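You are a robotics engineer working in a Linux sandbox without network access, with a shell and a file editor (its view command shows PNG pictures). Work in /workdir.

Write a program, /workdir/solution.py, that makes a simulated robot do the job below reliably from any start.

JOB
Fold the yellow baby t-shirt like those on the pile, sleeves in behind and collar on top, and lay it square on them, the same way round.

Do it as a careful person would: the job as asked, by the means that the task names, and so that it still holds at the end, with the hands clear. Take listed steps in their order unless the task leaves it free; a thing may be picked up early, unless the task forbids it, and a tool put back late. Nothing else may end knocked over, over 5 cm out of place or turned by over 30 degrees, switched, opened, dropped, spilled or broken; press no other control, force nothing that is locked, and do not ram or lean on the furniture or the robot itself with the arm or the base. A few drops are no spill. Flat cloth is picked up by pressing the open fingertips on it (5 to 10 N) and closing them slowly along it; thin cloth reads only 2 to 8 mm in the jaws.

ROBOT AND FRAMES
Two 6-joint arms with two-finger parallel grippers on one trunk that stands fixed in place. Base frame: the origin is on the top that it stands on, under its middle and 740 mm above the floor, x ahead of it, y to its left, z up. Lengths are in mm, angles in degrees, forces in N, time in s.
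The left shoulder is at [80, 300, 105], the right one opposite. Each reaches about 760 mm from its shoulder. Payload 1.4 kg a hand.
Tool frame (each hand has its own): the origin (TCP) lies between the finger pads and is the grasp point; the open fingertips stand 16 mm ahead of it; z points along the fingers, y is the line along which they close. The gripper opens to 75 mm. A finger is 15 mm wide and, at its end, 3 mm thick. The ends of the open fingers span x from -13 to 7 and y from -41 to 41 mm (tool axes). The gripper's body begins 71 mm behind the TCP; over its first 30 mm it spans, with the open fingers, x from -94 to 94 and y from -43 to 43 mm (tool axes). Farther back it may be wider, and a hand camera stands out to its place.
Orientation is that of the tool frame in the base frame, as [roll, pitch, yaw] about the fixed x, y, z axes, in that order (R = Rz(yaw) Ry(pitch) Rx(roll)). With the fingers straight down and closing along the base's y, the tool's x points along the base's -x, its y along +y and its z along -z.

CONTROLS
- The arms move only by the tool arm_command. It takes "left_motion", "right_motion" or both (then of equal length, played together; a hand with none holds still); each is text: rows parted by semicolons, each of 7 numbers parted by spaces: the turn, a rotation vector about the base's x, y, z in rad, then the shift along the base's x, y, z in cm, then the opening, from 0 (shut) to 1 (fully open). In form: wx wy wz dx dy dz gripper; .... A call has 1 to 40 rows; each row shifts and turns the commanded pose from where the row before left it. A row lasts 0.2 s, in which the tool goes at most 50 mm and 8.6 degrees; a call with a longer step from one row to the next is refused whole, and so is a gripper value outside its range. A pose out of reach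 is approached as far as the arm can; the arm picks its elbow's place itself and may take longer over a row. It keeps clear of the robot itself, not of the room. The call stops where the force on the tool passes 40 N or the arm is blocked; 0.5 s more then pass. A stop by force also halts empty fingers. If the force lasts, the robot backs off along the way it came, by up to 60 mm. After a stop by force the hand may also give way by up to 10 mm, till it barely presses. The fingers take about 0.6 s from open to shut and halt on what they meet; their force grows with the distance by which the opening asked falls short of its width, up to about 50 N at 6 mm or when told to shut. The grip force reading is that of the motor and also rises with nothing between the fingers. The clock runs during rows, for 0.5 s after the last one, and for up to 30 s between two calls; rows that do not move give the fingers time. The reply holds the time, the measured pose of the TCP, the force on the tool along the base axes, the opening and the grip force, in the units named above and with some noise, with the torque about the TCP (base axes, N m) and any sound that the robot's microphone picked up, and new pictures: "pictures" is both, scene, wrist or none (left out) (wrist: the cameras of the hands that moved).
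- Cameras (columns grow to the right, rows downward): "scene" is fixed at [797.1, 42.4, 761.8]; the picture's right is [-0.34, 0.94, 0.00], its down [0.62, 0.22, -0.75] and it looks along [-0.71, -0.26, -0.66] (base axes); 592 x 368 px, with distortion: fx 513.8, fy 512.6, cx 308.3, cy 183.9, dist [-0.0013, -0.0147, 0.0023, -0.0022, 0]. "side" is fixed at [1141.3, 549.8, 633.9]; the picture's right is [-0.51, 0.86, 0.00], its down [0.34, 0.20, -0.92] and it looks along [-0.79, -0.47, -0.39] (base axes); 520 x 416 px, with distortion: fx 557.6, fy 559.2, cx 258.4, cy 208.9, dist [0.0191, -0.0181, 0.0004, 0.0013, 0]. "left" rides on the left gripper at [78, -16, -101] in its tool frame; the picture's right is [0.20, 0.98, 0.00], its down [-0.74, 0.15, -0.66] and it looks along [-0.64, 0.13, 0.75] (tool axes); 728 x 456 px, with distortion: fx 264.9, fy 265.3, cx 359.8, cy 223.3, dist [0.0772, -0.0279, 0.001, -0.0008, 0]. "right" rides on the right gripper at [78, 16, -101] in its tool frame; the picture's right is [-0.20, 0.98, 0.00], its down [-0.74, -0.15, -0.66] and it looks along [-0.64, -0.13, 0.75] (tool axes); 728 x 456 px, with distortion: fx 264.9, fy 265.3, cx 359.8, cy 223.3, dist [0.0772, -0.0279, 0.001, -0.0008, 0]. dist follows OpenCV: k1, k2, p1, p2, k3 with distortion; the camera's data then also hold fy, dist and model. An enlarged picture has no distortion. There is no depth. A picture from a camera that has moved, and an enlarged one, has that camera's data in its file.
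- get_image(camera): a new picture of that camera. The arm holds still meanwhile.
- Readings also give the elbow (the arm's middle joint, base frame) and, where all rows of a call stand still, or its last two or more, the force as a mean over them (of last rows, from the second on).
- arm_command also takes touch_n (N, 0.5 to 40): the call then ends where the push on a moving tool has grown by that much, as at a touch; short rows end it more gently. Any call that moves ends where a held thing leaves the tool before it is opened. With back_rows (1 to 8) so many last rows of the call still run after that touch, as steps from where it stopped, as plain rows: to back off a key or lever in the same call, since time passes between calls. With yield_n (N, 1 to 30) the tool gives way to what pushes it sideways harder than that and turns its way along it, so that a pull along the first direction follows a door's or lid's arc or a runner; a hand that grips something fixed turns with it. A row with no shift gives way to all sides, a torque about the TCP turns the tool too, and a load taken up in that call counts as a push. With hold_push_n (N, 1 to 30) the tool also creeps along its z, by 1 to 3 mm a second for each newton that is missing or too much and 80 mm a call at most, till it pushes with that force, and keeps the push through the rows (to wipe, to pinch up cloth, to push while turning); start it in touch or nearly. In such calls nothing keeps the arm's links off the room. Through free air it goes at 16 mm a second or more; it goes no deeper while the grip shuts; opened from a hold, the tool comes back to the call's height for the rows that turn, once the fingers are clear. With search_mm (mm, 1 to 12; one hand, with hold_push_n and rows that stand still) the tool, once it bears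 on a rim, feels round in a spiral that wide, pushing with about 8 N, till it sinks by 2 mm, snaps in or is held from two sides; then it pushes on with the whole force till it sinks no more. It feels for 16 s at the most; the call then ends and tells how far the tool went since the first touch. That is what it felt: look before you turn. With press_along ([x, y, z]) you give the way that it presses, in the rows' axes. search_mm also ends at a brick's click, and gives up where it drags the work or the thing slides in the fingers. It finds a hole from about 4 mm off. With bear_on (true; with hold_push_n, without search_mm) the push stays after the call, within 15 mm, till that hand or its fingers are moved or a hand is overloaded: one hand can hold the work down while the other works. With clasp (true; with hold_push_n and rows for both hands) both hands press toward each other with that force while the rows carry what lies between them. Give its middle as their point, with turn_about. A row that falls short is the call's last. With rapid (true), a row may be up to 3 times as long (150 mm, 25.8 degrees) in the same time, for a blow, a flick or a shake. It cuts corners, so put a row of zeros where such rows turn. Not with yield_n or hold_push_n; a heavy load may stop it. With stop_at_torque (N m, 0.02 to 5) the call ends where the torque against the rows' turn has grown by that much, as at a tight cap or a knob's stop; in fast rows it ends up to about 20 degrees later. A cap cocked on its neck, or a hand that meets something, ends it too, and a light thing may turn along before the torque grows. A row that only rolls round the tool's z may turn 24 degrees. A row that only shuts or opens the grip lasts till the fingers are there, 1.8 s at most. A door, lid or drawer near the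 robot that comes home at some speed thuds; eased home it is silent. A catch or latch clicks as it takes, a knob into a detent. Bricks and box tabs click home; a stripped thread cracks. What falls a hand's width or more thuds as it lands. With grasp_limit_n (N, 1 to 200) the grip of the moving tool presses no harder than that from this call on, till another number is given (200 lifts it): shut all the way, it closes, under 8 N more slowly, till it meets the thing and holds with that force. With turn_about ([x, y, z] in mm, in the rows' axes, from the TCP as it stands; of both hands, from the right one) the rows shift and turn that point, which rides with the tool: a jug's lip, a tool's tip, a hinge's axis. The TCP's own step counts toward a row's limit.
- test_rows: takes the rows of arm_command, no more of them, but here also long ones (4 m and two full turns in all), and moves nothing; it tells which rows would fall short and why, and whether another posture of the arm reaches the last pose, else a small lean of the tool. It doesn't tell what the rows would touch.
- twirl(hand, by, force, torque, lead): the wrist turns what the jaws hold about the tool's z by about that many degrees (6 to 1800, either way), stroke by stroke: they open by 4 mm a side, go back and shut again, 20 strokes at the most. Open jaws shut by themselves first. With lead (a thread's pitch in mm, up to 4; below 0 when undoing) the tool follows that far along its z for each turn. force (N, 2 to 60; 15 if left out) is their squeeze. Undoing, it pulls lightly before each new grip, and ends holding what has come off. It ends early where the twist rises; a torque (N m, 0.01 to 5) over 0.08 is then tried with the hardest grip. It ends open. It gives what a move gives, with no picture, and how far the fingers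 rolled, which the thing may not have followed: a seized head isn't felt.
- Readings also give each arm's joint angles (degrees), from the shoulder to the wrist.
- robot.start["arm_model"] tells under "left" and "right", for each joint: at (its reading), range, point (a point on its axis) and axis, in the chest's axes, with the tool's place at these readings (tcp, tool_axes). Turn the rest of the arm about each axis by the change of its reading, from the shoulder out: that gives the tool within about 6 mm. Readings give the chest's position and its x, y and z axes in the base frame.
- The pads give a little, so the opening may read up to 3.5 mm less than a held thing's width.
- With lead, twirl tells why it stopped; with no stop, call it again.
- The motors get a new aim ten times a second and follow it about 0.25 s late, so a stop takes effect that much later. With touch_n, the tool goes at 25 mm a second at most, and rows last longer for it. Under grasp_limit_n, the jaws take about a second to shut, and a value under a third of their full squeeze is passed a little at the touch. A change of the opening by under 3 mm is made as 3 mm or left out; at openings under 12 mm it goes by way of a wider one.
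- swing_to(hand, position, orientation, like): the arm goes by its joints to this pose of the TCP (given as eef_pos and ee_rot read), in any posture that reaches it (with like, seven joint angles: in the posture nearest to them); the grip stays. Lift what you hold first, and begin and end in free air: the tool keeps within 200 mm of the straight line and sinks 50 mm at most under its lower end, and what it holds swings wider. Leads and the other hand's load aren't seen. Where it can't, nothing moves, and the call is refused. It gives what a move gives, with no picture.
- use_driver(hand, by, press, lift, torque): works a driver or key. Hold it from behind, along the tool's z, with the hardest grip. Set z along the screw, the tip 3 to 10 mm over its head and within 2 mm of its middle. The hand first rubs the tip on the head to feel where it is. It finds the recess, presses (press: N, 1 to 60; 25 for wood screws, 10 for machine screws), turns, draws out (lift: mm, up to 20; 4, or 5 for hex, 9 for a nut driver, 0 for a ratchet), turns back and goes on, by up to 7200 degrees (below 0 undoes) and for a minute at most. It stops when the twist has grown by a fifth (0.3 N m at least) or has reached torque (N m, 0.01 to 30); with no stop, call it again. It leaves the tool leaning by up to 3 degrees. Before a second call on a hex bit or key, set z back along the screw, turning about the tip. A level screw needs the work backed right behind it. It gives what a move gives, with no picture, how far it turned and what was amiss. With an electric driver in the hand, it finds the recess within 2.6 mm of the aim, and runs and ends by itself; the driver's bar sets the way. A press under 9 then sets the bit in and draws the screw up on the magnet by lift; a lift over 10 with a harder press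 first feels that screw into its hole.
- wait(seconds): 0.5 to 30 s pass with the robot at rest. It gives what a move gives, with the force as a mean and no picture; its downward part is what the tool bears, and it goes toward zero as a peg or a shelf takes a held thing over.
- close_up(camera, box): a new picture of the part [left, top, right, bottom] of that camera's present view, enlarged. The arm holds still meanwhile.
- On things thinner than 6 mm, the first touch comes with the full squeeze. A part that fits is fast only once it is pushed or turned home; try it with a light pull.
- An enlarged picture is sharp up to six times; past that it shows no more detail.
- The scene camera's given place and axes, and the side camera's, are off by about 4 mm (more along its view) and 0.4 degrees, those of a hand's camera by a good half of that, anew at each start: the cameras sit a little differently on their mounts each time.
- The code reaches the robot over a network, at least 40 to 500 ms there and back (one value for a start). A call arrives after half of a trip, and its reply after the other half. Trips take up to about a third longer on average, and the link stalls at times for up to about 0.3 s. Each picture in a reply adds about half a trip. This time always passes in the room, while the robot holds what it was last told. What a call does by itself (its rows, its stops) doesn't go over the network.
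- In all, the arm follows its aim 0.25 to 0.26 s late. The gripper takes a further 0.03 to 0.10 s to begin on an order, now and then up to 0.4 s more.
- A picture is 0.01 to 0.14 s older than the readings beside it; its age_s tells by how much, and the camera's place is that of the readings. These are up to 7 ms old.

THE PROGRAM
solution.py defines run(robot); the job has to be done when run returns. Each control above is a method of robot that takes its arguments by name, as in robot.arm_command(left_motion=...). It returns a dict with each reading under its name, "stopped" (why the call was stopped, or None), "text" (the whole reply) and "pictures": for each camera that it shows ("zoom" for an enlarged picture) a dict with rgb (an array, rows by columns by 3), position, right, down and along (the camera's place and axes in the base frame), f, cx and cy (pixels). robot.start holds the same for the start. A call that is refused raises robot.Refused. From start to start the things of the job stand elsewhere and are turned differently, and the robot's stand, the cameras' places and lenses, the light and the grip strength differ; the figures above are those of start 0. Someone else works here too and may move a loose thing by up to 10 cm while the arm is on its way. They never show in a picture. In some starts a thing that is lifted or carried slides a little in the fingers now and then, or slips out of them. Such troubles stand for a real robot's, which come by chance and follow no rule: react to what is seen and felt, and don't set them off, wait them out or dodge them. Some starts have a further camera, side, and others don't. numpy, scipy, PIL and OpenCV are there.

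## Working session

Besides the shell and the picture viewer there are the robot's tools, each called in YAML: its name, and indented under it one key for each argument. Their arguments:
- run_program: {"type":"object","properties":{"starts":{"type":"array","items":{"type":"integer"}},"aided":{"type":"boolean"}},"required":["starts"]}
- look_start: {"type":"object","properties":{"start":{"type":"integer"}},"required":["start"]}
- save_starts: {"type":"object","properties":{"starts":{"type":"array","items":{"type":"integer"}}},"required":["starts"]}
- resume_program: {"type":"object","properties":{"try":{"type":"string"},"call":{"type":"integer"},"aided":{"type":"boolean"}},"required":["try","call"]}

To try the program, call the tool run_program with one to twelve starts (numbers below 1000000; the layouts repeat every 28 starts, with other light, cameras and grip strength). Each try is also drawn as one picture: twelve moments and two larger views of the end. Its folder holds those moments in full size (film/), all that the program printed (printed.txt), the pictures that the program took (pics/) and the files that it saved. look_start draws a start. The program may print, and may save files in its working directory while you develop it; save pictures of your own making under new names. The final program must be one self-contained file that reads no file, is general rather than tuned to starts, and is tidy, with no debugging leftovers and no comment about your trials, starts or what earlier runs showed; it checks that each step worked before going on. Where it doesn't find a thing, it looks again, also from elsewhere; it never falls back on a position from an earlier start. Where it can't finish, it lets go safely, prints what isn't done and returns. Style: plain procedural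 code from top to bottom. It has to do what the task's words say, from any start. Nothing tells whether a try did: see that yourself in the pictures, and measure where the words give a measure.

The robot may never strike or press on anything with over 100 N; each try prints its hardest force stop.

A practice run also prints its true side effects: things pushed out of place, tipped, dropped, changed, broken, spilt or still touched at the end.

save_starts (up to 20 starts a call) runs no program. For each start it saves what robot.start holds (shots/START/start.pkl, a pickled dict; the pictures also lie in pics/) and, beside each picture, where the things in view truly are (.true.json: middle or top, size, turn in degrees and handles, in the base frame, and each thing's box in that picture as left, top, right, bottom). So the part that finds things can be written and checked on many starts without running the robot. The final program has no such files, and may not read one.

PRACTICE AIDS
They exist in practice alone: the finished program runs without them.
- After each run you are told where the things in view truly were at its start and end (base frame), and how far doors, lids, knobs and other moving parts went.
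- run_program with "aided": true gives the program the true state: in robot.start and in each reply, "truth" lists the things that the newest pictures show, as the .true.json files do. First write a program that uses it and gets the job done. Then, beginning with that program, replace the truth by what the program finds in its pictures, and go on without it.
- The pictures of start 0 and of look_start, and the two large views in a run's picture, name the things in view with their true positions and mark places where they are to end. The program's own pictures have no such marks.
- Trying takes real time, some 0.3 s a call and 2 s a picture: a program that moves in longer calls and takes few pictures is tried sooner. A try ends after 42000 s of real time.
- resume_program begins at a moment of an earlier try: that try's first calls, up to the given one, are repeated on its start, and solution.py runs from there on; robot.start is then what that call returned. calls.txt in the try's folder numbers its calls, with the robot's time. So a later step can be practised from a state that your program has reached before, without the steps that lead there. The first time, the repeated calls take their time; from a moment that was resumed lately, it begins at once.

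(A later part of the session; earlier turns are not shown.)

```bash
cd /workdir; cat src/fold.py
```

```text
# ---------------------------------------------------------------- looking

MOST_STEPS = 150


def find_table():
    """Notes the table's grey in each hand's camera, and how far ahead it ends."""
    cameras = views_from(SURVEY)
    state["edge"] = min(map(table_edge, cameras))
    state["farthest"] += 150.0 * (state["edge"] < FARTHEST)
    state["grey"] = {camera["hand"]: camera["grey"] for camera in cameras}
    say("EDGE", list(map(table_edge, cameras)))


def find_things(height=8.0):
    """Notes where the pile and the basket stand; gives the cameras that have looked, and the shirt's cells."""
    state["steps"] += 1
    if state["steps"] > MOST_STEPS:
        raise Failed("the t-shirt has not come out neatly folded on the pile, after many tries")
    for further in ([], [PARKED], [OUTWARD]):
        cameras, found = [], []
        for postures in (*further, ASIDE, SURVEY):
            views = views_from(postures) + ([look("scene")] if postures is PARKED else [])
            found += [(length(pile[0][0] - view["position"][:2]), pile) for view, pile in zip(views, map(pile_in, views)) if pile]
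            cameras = views + cameras
        if found:
            state["pile"], state["pile size"] = min(found, key=lambda sight: sight[0])[1]
            say("  pile", state["pile"][0], heading(state["pile"][1][0]), state["pile size"])
        mask = shirt_mask(cameras, height)
        keep_cameras(cameras)
        if "pile" in state and mask.sum() > 6000:
            pile = box(state["pile"], *np.outer(state["pile size"] - 30.0, (-0.5, 0.5)))
            state["clear"] = np.minimum(distance_to(pile) - 15.0, distance_to(np.any(list(map(basket_cells, cameras[2:4])), 0))).clip(0.0)
            return cameras, mask
    raise Failed("the yellow t-shirt is not to be seen" if "pile" in state else "the pile of folded shirts is not to be seen")


def lane(half):
    """The y about which something of this half width lies clear of pile and basket, and in reach of both hands."""
    taken = points_of(state["clear"] < 1.0)[:, 1]
    return np.clip(np.min(taken[taken > 0.0], initial=300.0) - 25.0 - half, -140.0, -50.0)


# ---------------------------------------------------------------- spreading the shirt out

def laying(spots, inwards, wide, apart, hang, end, line, run, **grip):
    """Lifts the shirt till it hangs, turns the spots' line, and draws it down over the length run to the frame end."""
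    middle = np.mean(spots, 0)
    turn = wrap(line - heading(spots[0] - spots[-1])) * (len(spots) - 1)
    hub = out_of(end, (np.clip(into(end, middle)[0], 130.0, 200.0), 0.0))
    close, low = length(spots[0] - spots[-1]), min(hang, run - 20.0)
    way = [(0.85 * middle + 0.15 * hub, 80.0, 0.0, close, 0.0), ((middle + hub) / 2, 0.85 * hang, 0.4, close, 0.0),
           (hub, hang + 30.0, 1.0, close, 0.0), (hub, hang + 30.0, 1.0, wide, 0.0)]
    way += [(out_of(end, (u, 0.0)), z, 1.0, apart, tilt) for u, z, tilt in (
        (run, hang + 15.0, 0.0), (0.75 * run, low - 40.0, 0.0), (40.0, 25.0, 10.0), (0.0, 14.0, 15.0))]
    return action(spots, inwards, [[stop(xy + gap / 2 * toward(heading(spot - middle) + share * turn), z, share * turn, tilt * end[1][0])
                                    for xy, z, share, gap, tilt in way] for spot in spots], BRUSH_OFF, **grip)


def aside():
    """Where a lay across the table ends, clear of the pile."""
    return frame_at((min(state["edge"] - 135.0, 310.0), lane(0.0) + 50.0), -90.0)


def spreadings(corners, edge, run, apart=None):
    """Ways to lay the shirt across the table by one corner, or toward the robot by two that are held that far apart."""
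    spots, inwards = [point + (26.0 if edge else 14.0) * inward for point, inward, _ in corners], [inward for _, inward, _ in corners]
    if len(corners) == 1:
        ways = [(0.0, 0.0, 385.0, aside(), 0.0, run)]
    else:
        wide, spans = (apart, (apart, 0.88 * apart, 0.75 * apart)) if apart else (410.0, (330.0,))
        lines = sorted((90.0, -90.0), key=lambda line: abs(wrap(line - heading(spots[0] - spots[1]))))
        ways = [(wide, gap, 250.0 if wide > 300.0 else 290.0, frame_at((x, lane(gap / 2 + 40.0)), 0.0), line, 520.0 - x)
                for gap in spans for x in (190.0, 205.0, 230.0) for line in lines]
    return (laying(spots, inwards, *way, slack=45.0 if edge else 90.0, thick=28.0, edge=edge) for way in ways)


def lay(plan, mask, layings):
    """Lays the shirt by the plan. Two hands first draw it taut and go on by the layings for that span, which is returned."""
    span, pair = 0.0, len(plan["jobs"]) == 2
    if not grab(plan, mask):
        return span
    if pair and carry(plan, 0, 3):
        move(paths_of(plan, stops_of(plan, 3, 4)), speed=8.0, touch_n=6.0)
        left, right = (p + axes @ FINGERTIPS for p, axes in map(pose, HANDS))
        span = length(left - right)
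        say("  span", round(span))
        plan = replanned(plan, layings(0.96 * span)) or plan
    finish(plan, 4 * pair)
    state["held"] = [job["end"] for job in plan["jobs"].values()]
    return span


def spread(mask):
    """Opens the shirt out: by two corners if they lie far apart, else by the one that hung lowest the last time."""
    middle = points_of(mask)[distance_to(~mask)[mask].argmax()]
    held = state["held"] or [middle]
    corners = corners_of(mask & box(frame_at((0, 0), 0), (0, state["edge"]), (-900, 900)))
    corners = [corner for corner in corners if state["clear"][cell(corner[0])] > 15.0 and not floor_at(middle)]

    def farthest_from(places):
        return sorted(corners, key=lambda corner: 0.8 * max(corner[2], 70.0) - length(corner[0] - places).min())

    least = 240.0 if mask.sum() > 50000 else state["least"]
    pairs = [(first, second) for first in farthest_from(held)[:2] for second in farthest_from([first[0]])
             if length(first[0] - held).min() > 70.0 and length(first[0] - second[0]) > least]
    choices = itertools.product((430.0, 250.0), pairs + list(zip(farthest_from(held))), (True, False))
    for run, chosen, edge in (*choices, (250.0, [(middle, toward(0.0), 180.0)], False)):
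        plan = first_plan(spreadings(chosen, edge, run))
        if plan:
            break
    else:
        raise Failed("the shirt is out of reach")
    say("SPREAD", [(c[0].round(), round(c[2])) for c in chosen], round(length(chosen[0][0] - chosen[-1][0])), edge, run)
    state["least"] = min(state["least"] - 20.0, 335.0) if len(chosen) == 1 else np.inf
    state["held"] = [point for point, _, _ in chosen]
    if lay(plan, mask, partial(spreadings, chosen, edge, run)) > 320.0:
        state["least"] = 200.0


def folding_place(sleeve):
    """Where the hem is to lie for the shirt to be on the table, with this much room for its left sleeve, and near the robot's middle."""
    x = np.clip(state["edge"] - 315.0, 120.0, 170.0)
    outline = [(u, min(sleeve, HALF_WIDTH + 25.0)) for u in (0.0, 60.0, 120.0)] + [(u, sleeve) for u in (200.0, 250.0, 300.0)]
    free = [y for y in range(-170, -19, 5) if state["clear"][cell(np.add(outline, (x, y)))].min() > 15.0]
    return frame_at((x, max(free, default=-170.0)), 0.0)


def hem_layings(spots, hem, end, runs, apart=None):
    """Ways to lay the shirt by the corners of its hem, held that far apart, to the frame end."""
    return (laying(spots, [hem[1][0]] * 2, apart or 220.0, apart or 204.0, 303.0, end, heading(end[1][1]), run, slack=45.0) for run in runs)


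def lay_by_hem(mask, hem, face_up):
    """Lays the shirt face down at the folding place or, where that needs too great a turn, part of the way round.

    Tells whether it was laid at the folding place.
    """
    spots = []
    for side in SIDES[::-1] if face_up else SIDES:
        v = side * (edge_at(mask, hem, 24.0, side) - 24.0)
        spots.append(out_of(hem, (extent(mask, hem, 0, v)[0] + 22.0, v)))
    x, y = folding_place(200.0)[0]
    direct = partial(hem_layings, spots, hem, frame_at((max(x + 25.0, 158.0), np.clip(y, -145.0, -45.0)), 0.0), (368.0, 340.0))
    for layings in (direct, partial(hem_layings, spots, hem, aside(), (340.0, 290.0, 240.0, 190.0))):
        plan = first_plan(layings())
        if plan:
            say("HEM", hem[0], round(heading(hem[1][0])), "up" * int(face_up), "direct" if layings is direct else "turn", round(length(spots[0] - spots[1])))
            lay(plan, mask, layings)
            return layings is direct
    spread(mask)
    return False


def flat_frame(mask, hem):
    """The frame of the shirt if it lies flat with its sleeves out and its collar ahead, else None."""
    rows = np.array([30.0, 70.0, 110.0, 150.0])
    edges = np.array([extent(mask, hem, 1, u) for u in rows])
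    slope, start = np.polyfit(rows, edges.mean(1), 1)
    frame = frame_at(out_of(hem, (0.0, start + 30.0 * slope)), heading(hem[1][0]) + np.degrees(slope) / 2)
    ends = [out_of(frame, (extent(mask, frame, 0, v)[1], v)) for v in (-85.0, -42.0, 0.0, 42.0, 85.0)]
    short = [(u - into(frame, end)[0]) * (end[0] < state["edge"] - 12.0) for u, end in zip((304, 325, 315, 325, 304), ends)]
    sleeves = [(side * into(frame, points_of(mask))[:, 1]).max() for side in SIDES]
    say("  flat?", frame[0], round(heading(frame[1][0])), "widths", np.ptp(edges, axis=1), "short", np.array(short), "sleeves", np.array(sleeves))
    flat = np.ptp(edges, axis=1).min() > 2 * HALF_WIDTH - 12.0 and max(short) < 22.0 and min(sleeves) > 144.0
    return frame if flat and abs(heading(frame[1][0])) < 30.0 else None


def flatten():
    """Works on the shirt till it lies flat and face down; gives its cells and its frame."""
    lays_left, state["held"] = 0, []
    for step in itertools.count():
        cameras, mask = find_things()
        hem = hem_in(mask, state["held"])
        face_up = hem and is_face_up(cameras, mask, hem)
        frame = hem and not face_up and flat_frame(mask, hem)
        if frame and step:
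            return mask, frame
        if hem and lays_left > 0:
            lays_left -= 1 + 2 * lay_by_hem(mask, hem, face_up)
        else:
            spread(mask)
            lays_left = 7


# ---------------------------------------------------------------- folding and stacking

PACKET = np.array([173.0, 150.0])  # the length and width to which the shirt is folded
STACKED = np.array([180.0, 162.0])  # and those that it then takes, like the shirts of the pile
ROWS = {"body": np.array([20.0, 60.0, 100.0]), "sleeve": np.array([150.0, 195.0, 240.0, 280.0])}


def edges_of(mask, frame, side, parts=ROWS):
    return np.array([edge_at(mask, frame, u, side) for part in parts for u in ROWS[part]])


def followed(before, frame, side):
    """The shirt's cells and frame after a step that has left its hem and this side's edge as they were."""
    after, rows = find_things(9.0)[1], np.linspace(30.0, 170.0, 6)
    now = frame[0] + points_of(after).mean(0) - points_of(before).mean(0), frame[1]
    for _ in range(3):
        ahead = np.percentile(into(now, points_of(after))[:, 0], 2) - np.percentile(into(frame, points_of(before))[:, 0], 2)
        slope, start = np.polyfit(rows, [side * (edge_at(after, now, u + ahead, side) - edge_at(before, frame, u, side)) for u in rows], 1)
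        now = frame_at(out_of(now, (ahead, start)), heading(now[1][0]) + np.degrees(slope))
    say("  edges", now[0], round(heading(now[1][0]), 1), edges_of(after, now, 1.0), edges_of(after, now, -1.0))
    return after, now


def placed(mask, frame, sleeve):
    """Slides the shirt by its leading edge to the folding place, unless it lies near enough; gives its cells and frame."""
    for attempt in range(2):
        place = folding_place(sleeve)
        (x, y), turn = frame[0] - place[0], heading(frame[1][0])
        if max(frame[0][0] - 125.0, x + 8.0) > 0.0 and x < 15.0 and min(-50.0 - place[0][1], -20.0) < y < 12.0 and abs(turn) < 7.0:
            break
        y += 3.0 * turn
        grips = itertools.product((55.0, 235.0), [-np.sign(y)]) if abs(y) > abs(x) else itertools.product([25.0 if x > 0 else 250.0], SIDES)
        spots = [(u, side * min(edge_at(mask, frame, u, side) - 20.0, HALF_WIDTH + 15.0)) for u, side in grips]
        say("SLIDE", place[0], np.array(spots).ravel())
        slide(mask, out_of(frame, spots), out_of(place, spots))
        mask, frame = followed(mask, frame, -1.0)
    return mask, frame


def side_folds(mask, frame, side, parts, pull=0.0):
    """Ways to turn these parts of one side onto the back, the sleeve farther by pull."""
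    rows, out = np.arange(172.0, 300.0, 8.0), side * frame[1][1]
    edges = np.array([edge_at(mask, frame, u, side) for u in rows])
    cuff = min(np.average(rows, weights=np.maximum(edges - edges.max() + 30.0, 0.0)) + 14.0, 256.0)
    for low, opening in itertools.product((32.0, 52.0), (40.0, 30.0)):
        near, far = edge_at(mask, frame, low, side) - 16.0, edge_at(mask, frame, cuff, side) - 20.0
        inner, end = 54.0 - 3.0 * side, 202.0 - pull - far
        arches = {"body": (low, near, 0.1, [(near - 10, 20, 5), (near - 20, 30, 20), ((near - 20 + inner) / 2, 33, 35),
                                          (inner - 2, 30, 42), (inner - 3, 23, 48), (inner, 16, 50)]),
                  "sleeve": (cuff, far, 0.09, [(far - 12, 22, 0), (far - 24, 34, 0), ((far - 24 + end) / 2, 32 + 0.15 * (far - end), 0),
                                               (end, 38, 10), (end - 4, 30, 25), (end - 2, 22, 35)])}
        spots, ways = [], []
        for u, start, slant, arch in map(arches.get, parts):
            spots.append(out_of(frame, (u, side * start)))
            ways.append([stop(out_of(frame, (u + slant * (v - start), side * v)), z, 0.0, tilt * out) for v, z, tilt in arch])
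        yield action(spots, [-out, -out], ways, SIDE_OFF, opening, slack=30.0)


def crease_seen(hand, frame, side):
    """How far from the shirt's middle the hand that holds a sleeve sees the shoulder's crease."""
    camera = look(hand)
    cloth, seen = cloth_in(camera, 22.0)
    edges = {u: edge_at(largest(cloth), frame, u, side) for u in (195.0, 220.0, 245.0, 270.0) if cloth.any()}
    keep_views("held", [camera], frame=frame, side=side)
    say("  held", np.array(list(edges.values())), [int(seen[cell(out_of(frame, (u, side * (v + 5.0))))]) for u, v in edges.items()])
    return np.mean([v for u, v in edges.items() if v > 55.0 and seen[cell(out_of(frame, (u, side * (v + 5.0))))]] or 0.0)


def fold_side(mask, frame, side, parts):
    """Turns these parts of one side onto the back, drawing the sleeve on till the shoulder is seen to be narrow enough."""
    folds = partial(side_folds, mask, frame, side)
    plan = first_plan(folds(parts), 90.0, [HANDS[::-int(side)][-len(parts):]]) or first_plan(folds(parts), 90.0)
    if not plan:
        parts = parts[-1:]
        plan = first_plan(folds(parts))
    say("SIDE", side, plan and [(h, parts[j["number"]]) for h, j in plan["jobs"].items()])
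    if not plan or not grab(plan, mask):
        return
    hand, pull = max(plan["jobs"], key=lambda hand: plan["jobs"][hand]["number"]), 0.0
    for attempt in range(2 if carry(plan, 0, 4) and "sleeve" in parts else 0):
        excess = crease_seen(hand, frame, side) - PACKET[1] / 2 + 3.0
        if excess < 4.0:
            break
        pull += min(1.5 * excess, 25.0)
        plan = replanned(plan, folds(parts, pull)) or plan
        move(paths_of(plan, stops_of(plan, 3, 4)))
    finish(plan, 4)


def half_folds(mask, frame):
    """Ways to turn the hem of the narrowed shirt over onto its shoulders."""
    hem, chest = extent(mask, frame, 1, 28.0), extent(mask, frame, 1, 250.0)
    collar = np.clip(into(frame, points_of(mask))[:, 0].max(), SHIRT_LENGTH - 15.0, SHIRT_LENGTH + 3.0)
    for inset in (24.0, 17.0, 11.0):
        spots, ways = [], []
        for v, drift in zip(hem + [inset, -inset], (chest - hem).mean() + np.array([-5.0, 5.0])):
            start = extent(mask, frame, 0, v)[0] + 21.0
            end = 2 * (collar - PACKET[0]) - 22.0 - start
            spots.append(out_of(frame, (start, v)))
            arch = [(0.02, 0.2, 0.0), (0.14, 0.4, 0.0), (0.5, 0.47, 5.0), (0.78, 0.39, 15.0), (0.94, 0.26, 25.0), (1.0, 0.14, 35.0)]
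            ways.append([stop(out_of(frame, (start + share * (end - start), v + min(2 * share, 1.0) * drift)),
                              rise * (end - start), 0.0, -tilt * frame[1][0]) for share, rise, tilt in arch])
        yield action(spots, [frame[1][0]] * 2, ways, LIFT_OFF, opening=44.0, slack=35.0, thick=18.0)


def fold(mask, frame):
    """Folds the flat shirt into a packet that lies face down; gives its cells and frame, or None if a fold went wrong."""
    for side in SIDES:
        for attempt in range(3):
            parts = [part for part, most in (("body", 100.0), ("sleeve", 128.0)) if edges_of(mask, frame, side, [part]).max() > most]
            if not parts:
                break
            if len(parts) == 2:
                mask, frame = placed(mask, frame, edges_of(mask, frame, 1.0).max() + 35.0 * (side > 0))
            fold_side(mask, frame, side, parts)
            mask, frame = followed(mask, frame, -side)
        if np.abs(edges_of(mask, frame, side) - PACKET[1] / 2).max() > 22.0:
            return None
    for attempt in range(3):
        slope, start = np.polyfit(np.concatenate(list(ROWS.values())), (edges_of(mask, frame, 1.0) - edges_of(mask, frame, -1.0)) / 2, 1)
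        frame = frame_at(out_of(frame, (0.0, start)), heading(frame[1][0]) + np.degrees(slope))
        plan = first_plan(half_folds(mask, frame))
        say("HALF", into(frame, points_of(mask))[:, 0].max())
        if plan and grab(plan, mask):
            finish(plan)
            return find_things(18.0)[1], frame
        mask, frame = followed(mask, frame, 1.0)
    return None


def packet_in(mask, way):
    """The frame in the middle of a packet's closed end that points about this way, its length and width, and how well it fills them."""
    middle, _, turn = cv2.minAreaRect(points_of(mask).astype(np.float32))
    frame = frame_at(middle, turn + 90.0 * np.round(wrap(way - turn) / 90.0))
    frame = fitted_box(2.0 * mask - 1.0, np.sqrt(12.0) * into(frame, points_of(mask)).std(0), frame)
    size = np.ptp(np.percentile(into(frame, points_of(mask)), [0.2, 99.8], axis=0), axis=0)
    return (out_of(frame, (extent(mask, frame, 0, 0.0)[0], 0.0)), frame[1]), size, mask.sum() / size.prod()


def turnings(mask, packet, long, over, goal):
    """Ways to lift a packet by the corners of its closed end and to lay it, turned over or not, with its collar ahead in goal.

    From the third stop to the sixth the hands swing the collar ahead, so that it lands face up.
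    """
    turn = wrap(heading(goal[1][0]) - heading(packet[1][0]) + 180.0 * over)
    corners = extent(mask, packet, 1, 35.0) + [24.0, -24.0]
    spots = out_of(packet, [(extent(mask, packet, 0, v)[0] + 32.0, v) for v in corners])
    floor, end = floor_at(goal[0]), 46.0 - long / 2
    for hover in np.arange(105.0 if floor else 165.0, 20.0, -15.0):
        way = [(out_of(packet, (u, corners.mean())), floor_at(spots[0]) + z, 0.0, 0.0) for u, z in ((35.0, 100.0), (60.0, long + 20.0))]
        way += [(out_of(goal, (a, 0.0)), floor + z, turn, tilt) for a, z, tilt in (
            (hover - 160.0, long + 20.0, 0.0), (hover - 40.0, long + 20.0, 1.0), (hover - 22.0, long - 22.0, 1.0), (hover, 118.0, 10.0),
            (hover + 12.0, 92.0, 15.0), (0.65 * hover + 0.35 * end, 88.0, 25.0), (0.2 * hover + 0.8 * end, 62.0, 30.0), (end, 24.0, 40.0))]
        ways = [[stop(xy + v * toward(heading(packet[1][1]) + turned), z, turned, tilt * goal[1][0]) for xy, z, turned, tilt in way]
                for v in corners - corners.mean() + [-4.0, 4.0]]
        yield action(spots, [packet[1][0]] * 2, ways, SLIP_OFF, opening=56.0, slack=8.0, thick=30.0)


def haulings(packet, long, goal):
    """Ways for one hand to draw a packet by its closed end, like a trailer, round a bow and then straight up onto the pile."""
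    shares, tongue = np.linspace(0.0, 1.0, 13), 100.0
    for straight in (230.0, 200.0, 170.0):
        tails = [out_of(packet, (32.0 + tongue, 0.0)), out_of(goal, (straight, 0.0))]
        bow = CubicHermiteSpline([0.0, 1.0], tails, -length(tails[1] - tails[0]) * np.array([packet[1][0], goal[1][0]]))
        places = bow(shares) + tongue * unit(bow(shares, 1))
        turns = np.unwrap(wrap(heading(-bow(shares, 1)) - heading(packet[1][0])), period=360.0)
        heights = np.interp(length(places - goal[0]), (170.0, 260.0), (PILE_HEIGHT + 45.0, 35.0))
        way = [*map(stop, places, heights, turns)] + [stop(out_of(goal, (a - long / 2, 0.0)), PILE_HEIGHT + z, turns[-1], tilt * goal[1][0])
                                                      for a, z, tilt in ((85.0, 42.0, 15.0), (41.0, 26.0, 30.0))]
        yield action(places[:1], [packet[1][0]], [way], SLIP_OFF, opening=56.0, slack=8.0, thick=30.0)


def pile_has_moved():
    """Looks at what shows of the pile, and notes its new place if that differs."""
    views = [pile_cells(look(name)) for name in ("scene", *HANDS)]
    votes = sum(weight * (2.0 * found - seen) for weight, (found, seen) in zip((0.3, 1.0, 1.0), views))
    pile = fitted_box(votes, state["pile size"], state["pile"], 15.0)
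    say("  pile now", pile[0], heading(pile[1][0]), [int(found.sum()) for found, _ in views])
    moved = length(pile[0] - state["pile"][0]) > 15.0
    if moved:
        state["pile"] = pile
    return moved


def untidiness(cameras, mask, packet, size, fill):
    """The worst fault of the shirt on the pile, as a share of what may be allowed."""
    pile = out_of(state["pile"], (5.0, 0.0)), state["pile"][1]
    collar, clear = collar_in(cameras, mask, PILE_HEIGHT + 25.0, heading(pile[1][0]) + np.array([-15.0, 0.0, 15.0]))
    beyond = np.percentile(into(pile, points_of(mask)), [0.2, 99.8], axis=0) * [[-1.0], [1.0]] - STACKED / 2
    faults = [beyond.max() / 14.0, -beyond.min() / 24.0, np.abs(beyond.sum(0)).max() / 24.0, (1.0 - fill) / 0.2,
              abs(wrap(heading(packet[1][0]) - heading(pile[1][0]))) / 12.0, CLEAR_COLLAR / max(clear, 0.1),
              abs(into(packet, out_of(collar, (-35.0, 0.0)))[1]) / 24.0]
    say("RESULT", beyond.T.ravel(), "faults", np.array(faults) * 100)
    keep(None, mask)
    zoom(at(points_of(mask).mean(0), 50), 200)
    return max(faults)


def stack(mask, frame):
    """Brings the packet, which lies face down, onto the pile; tells whether it ends there neat and square, with its collar on top."""
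    packet, size, fill = packet_in(mask, heading(frame[1][0]))
    long, face_down = max(size[0], SHIRT_LENGTH - 4.0 - into(frame, packet[0])[0]), True
    for attempt in range(4):
        say("PACKET", packet[0], heading(packet[1][0]), size, long, fill)
        if fill < 0.78 or (np.abs(size - (PACKET + STACKED) / 2) > (35.0, 28.0)).any():
            return False
        ways = partial(turnings, mask, packet, long, face_down)
        plan = direct = first_plan(ways(state["pile"]), 180.0) or first_plan(ways(state["pile"]))
        if not plan and face_down:
            plan = first_plan(ways(frame_at((310.0, lane(110.0)), 165.0)))
        elif not plan:
            plan = first_plan(haulings(packet, size[0], state["pile"]))
        if not plan:
            say("NO STACK PLAN")
            return False
        way, place = heading(packet[1][0]), packet[0]
        if grab(plan, mask):
            if carry(plan, 0, 3, rest=2) and direct and pile_has_moved():
                plan = replanned(plan, ways(state["pile"])) or plan
                move(paths_of(plan, stops_of(plan, 2, 3)[-1:]), rest=3)
            carry(plan, 3, 6, speed=148.0 if len(plan["jobs"]) == 2 else 48.0)
            finish(plan, 6)
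            job = next(iter(plan["jobs"].values()))
            way, place, face_down = way + job["stops"][-1, 3] + 180.0 * face_down, job["end"], False
        floor = floor_at(place + 50.0 * toward(way))
        cameras, mask = find_things(floor + 18.0)
        packet, size, fill = packet_in(mask, way)
        if not face_down:
            long = max(size[0] - 10.0, long - 10.0)
            if untidiness(cameras, mask, packet, size, fill) < min(0.85 + state["steps"] / 300.0, 1.0):
                return True
    return False
```

```bash
cd /workdir; cat src/act.py src/mot.py src/main0.py src/dbg.py src/res.py src/e32.py
```

```text
# ---------------------------------------------------------------- planning a pinch and a carry

SCOOP = 0.2  # this tilt for each mm of cloth sets the outer finger on the table while the inner one is on the cloth
PINCH = 2  # the number of the stop at which the fingers close
# Releases, as steps of (back against the hand's tilt, up, share of that tilt, opening).
BRUSH_OFF = (0.0, 0.0, 1.0, 24.0), (8.0, 2.0, 1.0, 40.0), (18.0, 10.0, 0.6, 56.0), (8.0, 70.0, 0.6, 56.0)
SLIP_OFF = (0.0, 0.0, 1.0, 24.0), (0.0, 2.0, 1.0, 30.0), (7.0, 10.0, 1.0, 36.0), (35.0, 55.0, 1.0, 36.0)
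LIFT_OFF = (0.0, 0.0, 1.0, 16.0), (0.0, 2.0, 1.0, 26.0), (3.0, 10.0, 1.0, 28.0), (15.0, 55.0, 0.7, 32.0)
SIDE_OFF = (0.0, 0.0, 1.0, 14.0), (2.0, 2.0, 1.0, 20.0), (14.0, 12.0, 1.0, 22.0), (30.0, 55.0, 0.7, 26.0)
STAND_OFF = (0.0, 0.0, 1.0, 0.0), (0.0, 5.0, 1.0, 0.0), (0.0, 20.0, 1.0, 0.0), (0.0, 75.0, 1.0, 0.0)


def stop(xy, z, turn=0.0, tilt=(0.0, 0.0)):
    """A place of the fingertips, with the hand's turn since the pinch and its wished tilt."""
    return [xy[0], xy[1], z, turn, *tilt]


def floor_at(spot):
    return PILE_HEIGHT * (np.abs(into(state["pile"], spot)) < state["pile size"] / 2).all()


def action(spots, inwards, ways, release, opening=44.0, slack=25.0, thick=10.0, edge=True):
    """A job for each spot: pinch there, closing along inward give or take slack, carry along the stops of way, and release.

    With edge the inner finger is set on the spot; without, the fingers close on it from the two sides.
    """
    stops = [np.array([stop(spot, floor_at(spot) + z) for spot in spots]) for z in (thick + 65.0, thick + 14.0, 0.0, 14.0)]
    marks = [PINCH]
    for goal in np.swapaxes(np.array(ways, float), 0, 1):
        count = max(length((goal - stops[-1])[:, :3]).max() / 146.0, np.abs(goal - stops[-1])[:, 3].max() / 25.0)
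        stops += list(np.linspace(stops[-1], goal, int(count) + 2)[1:])
        marks.append(len(stops) - 1)
    openings = np.r_[opening * (np.arange(len(stops)) <= PINCH), [step[3] for step in release]]
    stops += [goal + [stop(-back * unit(tilt), rise, 0.0, (share - 1.0) * tilt) for tilt in goal[:, 4:]] for back, rise, share, _ in release]
    return [dict(number=i, spot=np.asarray(spots[i], float), end=goal[i, :2], inward=unit(inwards[i]), stops=own, marks=marks,
                 opening=opening, openings=openings, slack=slack, thick=thick, edge=edge) for i, own in enumerate(np.swapaxes(stops, 0, 1))]


def yaw_for(hand, job, sense):
    way = bearing(hand, job["spot"])
    return way + wrap(heading(job["inward"]) - 90.0 * (sense + 1 - job["edge"]) - way)


def slant_of(sense, angles):
    yaw, lean, tilt = np.moveaxis(angles, -1, 0)
    return lean[..., None] * toward(yaw) + sense * tilt[..., None] * toward(yaw + 90.0)


def route_for(job, sense, angles):
    """A hand's places and axes for its (yaw, lean, tilt) at each stop."""
    axes = tool_axes(angles[..., 0], slant_of(sense, angles))
    places = tcp_for(job["stops"][:, :3], axes, job["openings"])
    places[..., :PINCH + 1, :2] -= sense * toward(angles[..., :PINCH + 1, 0] + 90.0) * job["edge"] * job["opening"] / 2.0
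    return places, axes


def awkwardness(hand, job, sense, angles):
    stops, (yaw, lean, tilt) = job["stops"], np.moveaxis(angles, -1, 0)
    twist = yaw - stops[:, 3]
    steady = np.r_[0.3, 1.0, 1.5, 0.3, np.full(len(stops) - 5, 0.12)]
    return np.concatenate([0.02 * lean, 0.02 * tilt, 0.05 * lean[..., [PINCH]],
                           0.15 * ((slant_of(sense, angles) * unit(stops[:, 4:])).sum(-1) - length(stops[:, 4:])),
                           0.08 * (yaw[..., [PINCH]] - yaw_for(hand, job, sense)), 0.05 * (twist[..., -8:] - twist[..., [PINCH]]),
                           *(steady * np.diff(angle) for angle in (twist, lean, tilt))], -1)


def planned(jobs, senses):
    """The plan for these jobs of the hands with the least awkward angles that leave the arms room, or None."""
    count = len(next(iter(jobs.values()))["stops"])
    if len(jobs) == 2 and unit((jobs["left"]["stops"] - jobs["right"]["stops"])[:, :2])[:, 1].min() < -0.75:
        return None
    start, free = np.zeros((2, count, len(jobs), 3))
    for i, (hand, job) in enumerate(jobs.items()):
        ways, yaw = bearing(hand, job["stops"]), yaw_for(hand, job, senses[i])
        if abs(yaw - ways[PINCH]) > 112.0 + job["slack"]:
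            return None
        rolls = np.clip(yaw + job["stops"][:, 3] - ways, -100.0, 100.0)
        start[:, i], free[:, i] = np.c_[ways + rolls, 20.0 * toward(-rolls) * [1.0, senses[i]]], (min(3.0 * job["slack"], 100.0), 80.0, 80.0)
        start[PINCH, i], free[PINCH, i] = (yaw, 10.0, SCOOP * job["thick"] * job["edge"]), (job["slack"], 37.0, 0.1)

    def routes(x):
        return {hand: route_for(jobs[hand], senses[i], x.reshape(*x.shape[:-1], *start.shape)[..., i, :]) for i, hand in enumerate(jobs)}

    def room(x):
        own, balls = zip(*(room_for(hand, *route) for hand, route in routes(x).items()))
        apart = gaps(*balls, *(arm_balls(hand, PARKED[hand]) for hand in HANDS if hand not in jobs))
        return np.concatenate([*own, (apart - state["apart"]) / 2.0], -1)

    def cramped(x):
        return 2.0 * np.maximum(0.0, 5.5 - room(x))

    def awkward(x):
        angles = x.reshape(*x.shape[:-1], *start.shape)
        return np.concatenate([awkwardness(hand, jobs[hand], senses[i], angles[..., i, :]) for i, hand in enumerate(jobs)], -1)

    def slopes(x):
        by_stop = cramped(x + 0.01 * np.tile(np.eye(start[0].size), count)) - cramped(x)
        return np.vstack([block_diag(*np.moveaxis(by_stop, 0, -1)), (awkward(x + 0.01 * np.eye(len(x))) - awkward(x)).T]) / 0.01

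    fit = least_squares(lambda x: np.r_[cramped(x).ravel(), awkward(x)], start.ravel(), slopes,
                        ((start - free).ravel(), (start + free).ravel()), ftol=3e-3, max_nfev=40)
    note_why(list(jobs), senses, round(fit.cost), room(fit.x).min(1).round(), room(fit.x).argmin(1))
    for hand, (places, axes) in routes(fit.x).items():
        tips = places[PINCH] + (FINGERTIPS + np.outer(SIDES, [0.0, jobs[hand]["opening"] / 2, 0.0])) @ axes[PINCH].T
        if clear_of_things(tips).min() < 15.0 and not floor_at(jobs[hand]["spot"]):
            return None
    return dict(cost=fit.cost, jobs=jobs, senses=senses, routes=routes(fit.x)) if room(fit.x).min() > 1.5 else None


def first_plan(actions, most=np.inf, orders=None):
    """The best plan, with the hands in one of these orders or in any, for the first of these actions that has one; else None."""
    for jobs in actions:
        plans = [planned(dict(zip(hands, jobs)), senses) for hands in orders or itertools.permutations(HANDS, len(jobs))
                 for senses in itertools.product(SIDES, repeat=len(jobs))]
        plans = [plan for plan in plans if plan and plan["cost"] < most]
        if plans:
            return min(plans, key=lambda plan: plan["cost"])
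    return None


def replanned(plan, actions):
    """The plan for the first of these actions that the hands can do with the same grips; else None."""
    plans = (planned({hand: jobs[job["number"]] for hand, job in plan["jobs"].items()}, plan["senses"]) for jobs in actions)
    return next(filter(None, plans), None)


# ---------------------------------------------------------------- pinching and carrying

def holds(hand):
    return width(hand) > 1.0 and state["last"][hand + "_grip_force"] > 3.5


def let_go(hands):
    poses = {hand: pose(hand) for hand in hands}
    move({hand: [(p + (rise + 22.0 * abs(axes[2, 1])) * UP, axes, 44.0) for rise in (0.0, 2.0, 30.0)] for hand, (p, axes) in poses.items()})


def pinch(jobs, routes, deeper):
    """Presses the open fingertips on the cloth and closes them along it."""
    def over(hand, shift):
        places, axes = routes[hand]
        return places[PINCH] + shift + at(deeper * jobs[hand]["inward"], 0.0), axes[PINCH], jobs[hand]["opening"]

    if not (move({hand: [over(hand, (job["thick"] + 14.0) * UP)] for hand, job in jobs.items()})
            and move({hand: [over(hand, at(0.8 * lag(hand), z)) for z in (14.0, 0.0)] for hand in jobs})):
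        return
    rows = {}
    for hand, job in jobs.items():
        wide, count = job["opening"], round(job["opening"] / 12.0)
        along = at(routes[hand][1][PINCH, :, 1], 0.0)
        along *= 1.0 if along[:2] @ job["inward"] > 0 else -1.0
        rows[hand] = [(np.zeros(3), 0.5 * along * side, wide) for side in (-1, 1) * 2]
        rows[hand] += [(np.zeros(3), (0.45 * wide / count if job["edge"] and i < count else 1.2 * (-1) ** i) * along,
                        max(0.0, 1.0 - (i + 1) / count) * wide) for i in range(count + 1)]
    if not send(rows, hold_push_n=9.0, press_along=[0, 0, -1]):
        move({hand: [(pose(hand)[0] + rise * UP, pose(hand)[1], 0.0) for rise in (1.0, 2.0, 3.0)] for hand in jobs})


def approach(plan, mask):
    """Goes over the plan's spots; tells whether the shirt still lies as in mask."""
    jobs = plan["jobs"].values()
    keep(plan, mask)
    goals = {hand: joints_for(hand, places[0], axes[0])[0] for hand, (places, axes) in plan["routes"].items()}
    cameras = views_from({**PARKED, **goals}, max(job["opening"] for job in jobs))
    height = floor_at(points_of(mask).mean(0)) + 0.6 * max(job["thick"] for job in jobs)
    state["moved"] = has_moved(mask, cameras, height) and not state.get("moved")
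    say("MOVED" * int(state["moved"]))
    return not state["moved"]


def grab(plan, mask):
    """Pinches the plan's spots; tells whether all hands hold."""
    jobs, routes = plan["jobs"], plan["routes"]
    if not approach(plan, mask):
        return False
    for deeper in (0.0, 5.0, -3.0):
        pinch(jobs, routes, deeper)
        jobs = {hand: job for hand, job in jobs.items() if not holds(hand)}
        if not jobs:
            state["apart"] = APART
            return True
        say("MISSED", *jobs)
        let_go(jobs)
    let_go(routes)
    return False


def stops_of(plan, first, last):
    """The numbers of the stops that lead from one stop of the action's way to another; 0 is the pinch."""
    marks = next(iter(plan["jobs"].values()))["marks"]
    return list(range(marks[first] + 1, marks[last] + 1))


def paths_of(plan, numbers):
    return {hand: [(places[i], axes[i], plan["jobs"][hand]["openings"][i]) for i in numbers] for hand, (places, axes) in plan["routes"].items()}


def carry(plan, first=0, last=-1, **options):
    """Carries the cloth along a part of the way, also if some of it slips out; tells whether all hands still hold it."""
    routes, numbers = plan["routes"], stops_of(plan, first, last)
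    for attempt in range(4):
        if not numbers or move(paths_of(plan, numbers), **options):
            return all(map(holds, routes))
        nearest = np.argmin(sum(length(places[numbers] - pose(hand)[0]) for hand, (places, _) in routes.items()))
        numbers = numbers[nearest + 1:]
    return False


def finish(plan, first=0):
    """Carries the cloth to the end of the way and lets go; tells whether it was held till then."""
    held = carry(plan, first)
    if not move(paths_of(plan, range(-4, 0))):
        let_go(plan["routes"])
    say("  held", held)
    return held


def slide(mask, spots, ends):
    """Presses the shut fingers on two spots of the shirt and slides it over the table till they are at ends."""
    plan = first_plan([action(spots, ends - spots, [[stop(end, 0.0)] for end in ends], STAND_OFF, 0.0, slack=90.0, edge=False)])
    if plan and approach(plan, mask):
        move(paths_of(plan, [PINCH - 1]))
        move(paths_of(plan, [PINCH]))
        if move(paths_of(plan, [PINCH] * 4 + [-4]), speed=14.0, hold_push_n=5.0, press_along=[0, 0, -1]):
            move(paths_of(plan, [-2, -1]))
        else:
            let_go(HANDS)


# ---------------------------------------------------------------- moving

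PARKED = {"left": np.array([25.0, -20.0, 75.0, 85.0, 0.0, -40.0]),
          "right": np.array([-25.0, -20.0, 75.0, 85.0, 0.0, 40.0])}
SURVEY = {"left": np.array([-27.0, 7.0, 33.0, 88.0, -30.0, -105.0]),
          "right": np.array([-6.0, -9.0, 63.0, 88.0, 52.0, 88.0])}
ASIDE = {"left": np.array([27.0, -32.0, 73.0, 92.0, -24.0, -105.0]),
         "right": np.array([-40.0, -18.0, 72.0, 90.0, -27.0, -105.0])}
OUTWARD = {"left": np.array([50.0, -23.0, 74.0, 92.0, -24.0, -63.0]),
           "right": np.array([-69.0, -23.0, 74.0, 92.0, 24.0, 63.0])}
JAW = 75.0
APART = 14.0  # the least gap between the two arms


def offset(hand, p, axes, sign):
    """The pose to which the joints' offsets (sign 1) or their reverse (sign -1) take this one."""
    q = joints_for(hand, p, axes)[0]
    points, turns = arm_points(hand, np.array([q, q + sign * state["errors"][hand][JOINT_OFFSETS]]))
    return p + points[1, -1] - points[0, -1], turns[1] @ turns[0].T @ axes


def as_read(hand, p, axes):
    p, axes = offset(hand, p, axes, -1)
    return p - state["errors"][hand][FOOT_SHIFT], axes


def reading(hand, reply=None):
    reply = reply or state["last"]
    return (np.array(reply[hand + "_eef_pos"], float),
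            Rotation.from_euler("xyz", reply[hand + "_ee_rot"], degrees=True).as_matrix())


def pose(hand, reply=None):
    p, axes = reading(hand, reply)
    return offset(hand, p + state["errors"][hand][FOOT_SHIFT], axes, 1)


def lag(hand):
    """From where the hand has come to rest to where it is commanded."""
    return state["aim"][hand][0] - reading(hand)[0]


def joints(hand):
    return joints_for(hand, *pose(hand))[0]


def width(hand):
    return state["last"][hand + "_width"]


def begin(robot):
    state.clear()
    state.update(robot=robot, last=robot.start, farthest=FARTHEST, clear=np.full(CELLS, 999.0), grey={}, held=[], least=np.inf, steps=0,
                 apart=APART)
    state["errors"] = {hand: 0.0 * USUAL_ERRORS for hand in HANDS}
    state["aim"] = {hand: reading(hand) for hand in HANDS}
    state["opening"] = {hand: JAW if width(hand) > 20 else 0.0 for hand in HANDS}


def send(rows, **options):
    """Plays each hand's rows of (turn, shift, opening); tells whether all of them ran."""
    text = {hand + "_motion": "; ".join(" ".join("%.4f" % v for v in [*turn, *(shift / 10.0), opening / JAW])
                                        for turn, shift, opening in steps) for hand, steps in rows.items()}
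    reply = state["last"] = state["robot"].arm_command(**text, **options)
    state["apart"] += 1.5 * ("the other arm" in reply["text"])
    whole = not reply["stopped"] and "out of reach" not in reply["text"]
    for hand, steps in rows.items():
        p, axes = state["aim"][hand]
        for turn, shift, opening in steps:
            p, axes = p + shift, Rotation.from_rotvec(turn).as_matrix() @ axes
        if "hold_push_n" in options:
            p = at(p, reading(hand)[0][2] - 5.0)
        state["aim"][hand] = (p, axes) if whole else reading(hand)
        state["opening"][hand] = opening if whole or width(hand) > 12.0 else 0.0
    log(rows, options, reply)
    return whole


def move(paths, speed=48.0, rest=0, pictures="none", **options):
    """Takes each hand through its (position, axes, opening); both reach their n-th one together."""
    turn_step = 0.0029 * max(speed, 50.0)
    now = dict(state["aim"])
    rows = {hand: [] for hand in paths}
    for goals in zip(*paths.values()):
        legs = {}
        for hand, (p, axes, opening) in zip(paths, goals):
            p, axes = as_read(hand, p, axes)
            legs[hand] = turn_between(now[hand][1], axes), p - now[hand][0], opening
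            now[hand] = p, axes
        count = max(max(length(turn) / turn_step, length(shift) / speed) for turn, shift, _ in legs.values())
        count = max(1, int(np.ceil(count)))
        for hand, (turn, shift, opening) in legs.items():
            rows[hand] += [(turn / count, shift / count, opening)] * count
    for steps in rows.values():
        steps += [(np.zeros(3), np.zeros(3), steps[-1][2])] * rest
    total = len(next(iter(rows.values())))
    if speed > 50.0:
        options["rapid"] = True
    return all(send({hand: steps[first:first + 40] for hand, steps in rows.items()},
                    pictures=pictures if first + 40 >= total else "none", **options) for first in range(0, total, 40))


def sweep(stations):
    """The joint angles of both arms in small steps through these stations."""
    steps = {hand: [] for hand in HANDS}
    for start, end in zip(stations, stations[1:]):
        longest = 0.0
        for hand in HANDS:
            points, axes = arm_points(hand, np.linspace(start[hand], end[hand], 9))
            turns = Rotation.from_matrix(axes[1:] @ np.swapaxes(axes[:-1], 1, 2)).magnitude()
            longest = max(longest, 8 * length(np.diff(points[:, -1], axis=0)).max() / 85.0, 8 * turns.max() / 0.24)
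        for hand in HANDS:
            steps[hand] += list(np.linspace(start[hand], end[hand], int(longest) + 2)[1:])
    return {hand: np.array(q) for hand, q in steps.items()}


def swing_path(goals):
    """A way for both arms to these joint angles (a hand with none stays) that keeps them clear of each other."""
    start = {hand: joints(hand) for hand in HANDS}
    end = {**start, **goals}
    detours = [[], *([{**start, hand: end[hand]}] for hand in HANDS), *([{**start, hand: PARKED[hand]},
               {**end, hand: PARKED[hand]}] for hand in HANDS), [PARKED]]
    found = []
    for detour in detours:
        steps = sweep([start, *detour, end])
        apart = gaps(*(arm_balls(hand, steps[hand]) for hand in HANDS)).min(-1)
        found.append((min(apart.min() - min(apart[-1], APART + 6.0), 0.0), -len(apart), steps))
    steps = max(found, key=lambda way: way[:2])[2]
    return {hand: [(points[-1], axes) for points, axes in zip(*arm_points(hand, steps[hand]))] for hand in HANDS}


def swing(goals, opening=0.0, **options):
    """Moves the arms through free air to these joint angles, and sets the opening at the end."""
    for attempt in range(4):
        paths = {hand: [(*step, opening if i >= len(path) - 3 else state["opening"][hand]) for i, step in enumerate(path)]
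                 for hand, path in swing_path(goals).items()}
        if move(paths, speed=100.0, **options):
            return
        for hand in HANDS:
            points, axes = arm_points(hand, joints(hand) + [7.0 * SIDE[hand], -1.5 * attempt, -2.0, 0.0, 0.0, 0.0])
            move({hand: [(points[-1], axes, JAW / 2)]})
    raise Failed("the arms do not get to where they are sent")


def run(robot):
    begin(robot)
    try:
        if not (calibrate() or calibrate()):
            raise Failed("the hands' cameras cannot be calibrated on the arms' base plates")
        find_table()
        while True:
            packet = fold(*flatten())
            if packet and stack(*packet):
                print("The t-shirt lies folded on the pile.")
                break
    except Failed as failure:
        for hand in filter(holds, HANDS):
            let_go([hand])
        print("Not done:", failure)
    say("END", state["steps"], int(time.time() - T0))

import time, pickle, json, traceback
np.set_printoptions(precision=0, suppress=True, linewidth=200)
T0 = time.time()
def say(*a):
    if a == ('',): return
    with open('log.txt', 'a') as f: print(*[round(float(x), 2) if isinstance(x, (float, np.floating)) else x for x in a], file=f)
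def log(rows, options, r):
    s = ' | '.join('%s %s lag%s F%s w%.1f/%d' % (h[0], np.round(pose(h)[0] + pose(h)[1] @ FINGERTIPS).astype(int), np.round(lag(h)).astype(int), np.round(r[h + '_wrist_force']).astype(int), width(h), r[h + '_grip_force']) for h in rows)
    keys = tuple(k + ':' for k in r if 'reach' not in k and 'sound' not in k) + ('left joints allow', 'right joints allow')
    extra = [l for l in r['text'].split('\n') if l.strip() and not l.startswith(keys)]
    say('  t%.1f real%.0f n%d %s %s %s' % (r['time_s'], time.time() - T0, len(next(iter(rows.values()))), s, 'PUSH' * ('hold_push_n' in options), ('!! ' + ' '.join(extra)[:300]) * bool(extra)))
    note(r)
def note(r):
    for t in r.get('truth', []) or []:
        if t['name'] == 'baby t-shirt': state['truth'] = t
def note_why(*a): state['why'] = state.get('why', [])[-30:] + [a]
def why():
    for w in state.pop('why', []): say('WHY', *w)
def merged(cameras):
    out = np.zeros(CELLS + (3,))
    for c in cameras[::-1]:
        rgb, seen = top_view(c); out[seen] = rgb[seen]
    out[(state['clear'] > 1) & (state['clear'] < 2.5)] = (0, 2, 2)
    return out
def shown(rgb, mask=None, marks=()):
    im = np.clip(rgb * 125, 0, 255).astype(np.uint8).copy()
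    if mask is not None: im[mask & ~grown(mask, -1)] = (255, 0, 255)
    for k, m in enumerate(marks):
        c = cell(m); cv2.circle(im, (int(c[1]), int(c[0])), 5, [(255, 0, 0), (0, 0, 255), (0, 255, 0), (0, 255, 255), (255, 255, 255), (0, 0, 0)][k % 6], -1)
    (x0, y0), (x1, y1) = cell([60, -440]), cell([540, 240])
    return im[x0:x1, y0:y1][::-1, ::-1]
def keep_views(tag, cameras, **more):
    n = state['kept'] = state.get('kept', 0) + (tag != 'held'); name = 'top%02d_%s' % (n, tag) if tag != 'held' else 'held%02d_%04d' % (n, state['last']['time_s'])
    pickle.dump(dict(cameras=cameras, state={k: v for k, v in state.items() if k not in ('robot', 'last', 'why', 'cameras', 'clear')}, taken=np.packbits(state['clear'] < 1), time=state['last']['time_s'], **more), open(name + '.pkl', 'wb'))
    return name
LIMIT = 3000
def keep_cameras(cameras):
    state['cameras'] = cameras
    if time.time() - T0 > LIMIT: raise Failed('practice time is up')
def keep(plan, mask):
    tag = [f.name for f in traceback.extract_stack() if f.name not in ('keep', 'approach', 'grab', 'lay', '<listcomp>')][-1] if plan else 'end'; jobs = [plan['jobs'][h] for h in HANDS if h in plan['jobs']] if plan else []
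    name = keep_views(tag, state['cameras'], plan=plan)
    cv2.imwrite(name + '.png', shown(merged(state['cameras']), mask, [j['spot'] for j in jobs] + [j['end'] for j in jobs])[:, :, ::-1])
    t = state.get('truth')
    say('KEPT', name, 't', state['last']['time_s'], 'area', int(mask.sum()), 'cost', plan and round(plan['cost']), t and [np.round(t[k]).astype(int).tolist() for k in ('own_corners', 'neck', 'top_z')] or '')
def zoom(point, size, cam='side'):
    if cam not in state['robot'].start['pictures'] and state['robot'].start['time_s'] < 1: cam = 'scene'
    c = look(cam); u, v = project(c, point); r = size / 2 * c['lens'][0, 0] / length(point - c['position']); h, w = c['rgb'].shape[:2]
    u, v = np.clip(u, r * 1.25, w - r * 1.25), np.clip(v, r, h - r)
    return state['robot'].close_up(camera=cam, box=[int(u - r * 1.25), int(v - r), int(u + r * 1.25), int(v + r)])

def resume(robot):
    begin(robot); note(robot.start)
    state['errors'] = {h: np.array(e) for h, e in {'left': [-0.36, 0.552, 0.546, 2.201, 1.11, 1.675, 12.407, -1.143, -4.24, 0.201, 0.005, 0.008, 0.795, -0.629, -3.113], 'right': [0.074, 0.647, 0.552, -2.642, -1.125, -1.249, -7.501, 2.142, -0.304, 0.032, -0.095, -0.014, 0.564, 0.309, -6.038]}.items()}
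    state['grey'] = {h: np.array(e) for h, e in {'right': [151.0, 149.0, 140.0], 'left': [147.0, 141.0, 133.0]}.items()}
    state.update(edge=421.0, farthest=725.0, pile=frame_at([227.68753098466465, 219.13333530495737], -179.62413216288368)); state['pile size'] = np.array([161.01431659936645, 151.65993840514798])
def tell(tag):
    t = state.get('truth'); say("AT", tag, "neck", into(state["pile"], t['neck'][:2]), round(t['neck'][2]), "hem", [(*into(state["pile"], c[:2]).round().astype(int).tolist(), round(c[2])) for c in t['own_corners'][:2]], t['top_z'])
# rows of (a step, z or z0 + step)
PROFILES = [[(120, 0), (18, -42), (22, 118)],
            [(144, 0), (18, -42), (22, 100)],
            [(-70, 0), (144, 0), (18, -45), (22, 95)],
            [(-120, 0), (144, 0), (18, -45), (22, 90)],
            [(-120, 0), (144, 0), (25, -70), (15, 75)],
            [(110, 0), (142, -15), (32, 105), (8, 85)],
            [(-100, 0), (110, 0), (142, -15), (32, 105), (8, 75)]]
def swung(mask, packet, long, goal, profile):
    turn = wrap(heading(goal[1][0]) - heading(packet[1][0]) + 180.0)
    corners = extent(mask, packet, 1, 35.0) + [24.0, -24.0]
    spots = out_of(packet, [(extent(mask, packet, 0, v)[0] + 32.0, v) for v in corners])
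    floor, end, z0 = floor_at(goal[0]), 40.0 - long / 2, long + 20.0
    for hover in (45.0, 35.0, 25.0):
        state['hover'] = hover
        way = [(out_of(packet, (u, corners.mean())), floor_at(spots[0]) + z, 0.0, 0.0) for u, z in ((35.0, 100.0), (60.0, long + 20.0))]
        a = hover - sum(p[0] for p in profile); rows = [(a, z0, 0.0)]
        for da, z in profile:
            a += da; rows.append((a, z if z > 0 else z0 + z, 1.0 if z <= 0 else 10.0))
        rows += [(0.65 * hover + 0.35 * end, min(88, rows[-1][1]), 25.0), (0.2 * hover + 0.8 * end, 62.0, 30.0), (end, 24.0, 40.0)]
        way += [(out_of(goal, (a, 0.0)), floor + z, turn, tilt) for a, z, tilt in rows]
        ways = [[stop(xy + v * toward(heading(packet[1][1]) + turned), z, turned, tilt * goal[1][0]) for xy, z, turned, tilt in way]
                for v in corners - corners.mean() + [-4.0, 4.0]]
        yield action(spots, [packet[1][0]] * 2, ways, SLIP_OFF, opening=56.0, slack=8.0, thick=30.0)

def run(robot):
    resume(robot); goal = state["pile"]
    cameras, mask = find_things(18.0); packet, size, fill = packet_in(mask, 0.0); say("PACKET", packet[0], heading(packet[1][0]), size, fill)
    plan = None
    for k, profile in enumerate(PROFILES):
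        ways = swung(mask, packet, size[0], goal, profile)
        if not plan:
            plan = first_plan(ways)
            if not grab(plan, mask): return
            carry(plan, 0, 3, rest=2)
        else:
            new = replanned(plan, ways)
            if not new: say("AT none", k); continue
            move(paths_of(plan, stops_of(plan, 3, 3 + n)[::-1][1:3]))
            plan = new; move(paths_of(plan, stops_of(plan, 2, 3)[-1:]), rest=5)
        n = len(profile)
        carry(plan, 3, 3 + n, speed=149.5); tell("%d h%d" % (k, state['hover'])); zoom(at(goal[0], 80), 260)
    finish(plan, 3 + n)
    cameras, mask = find_things(58.0); keep(None, mask); zoom(at(goal[0], 50), 200); tell("end")
```

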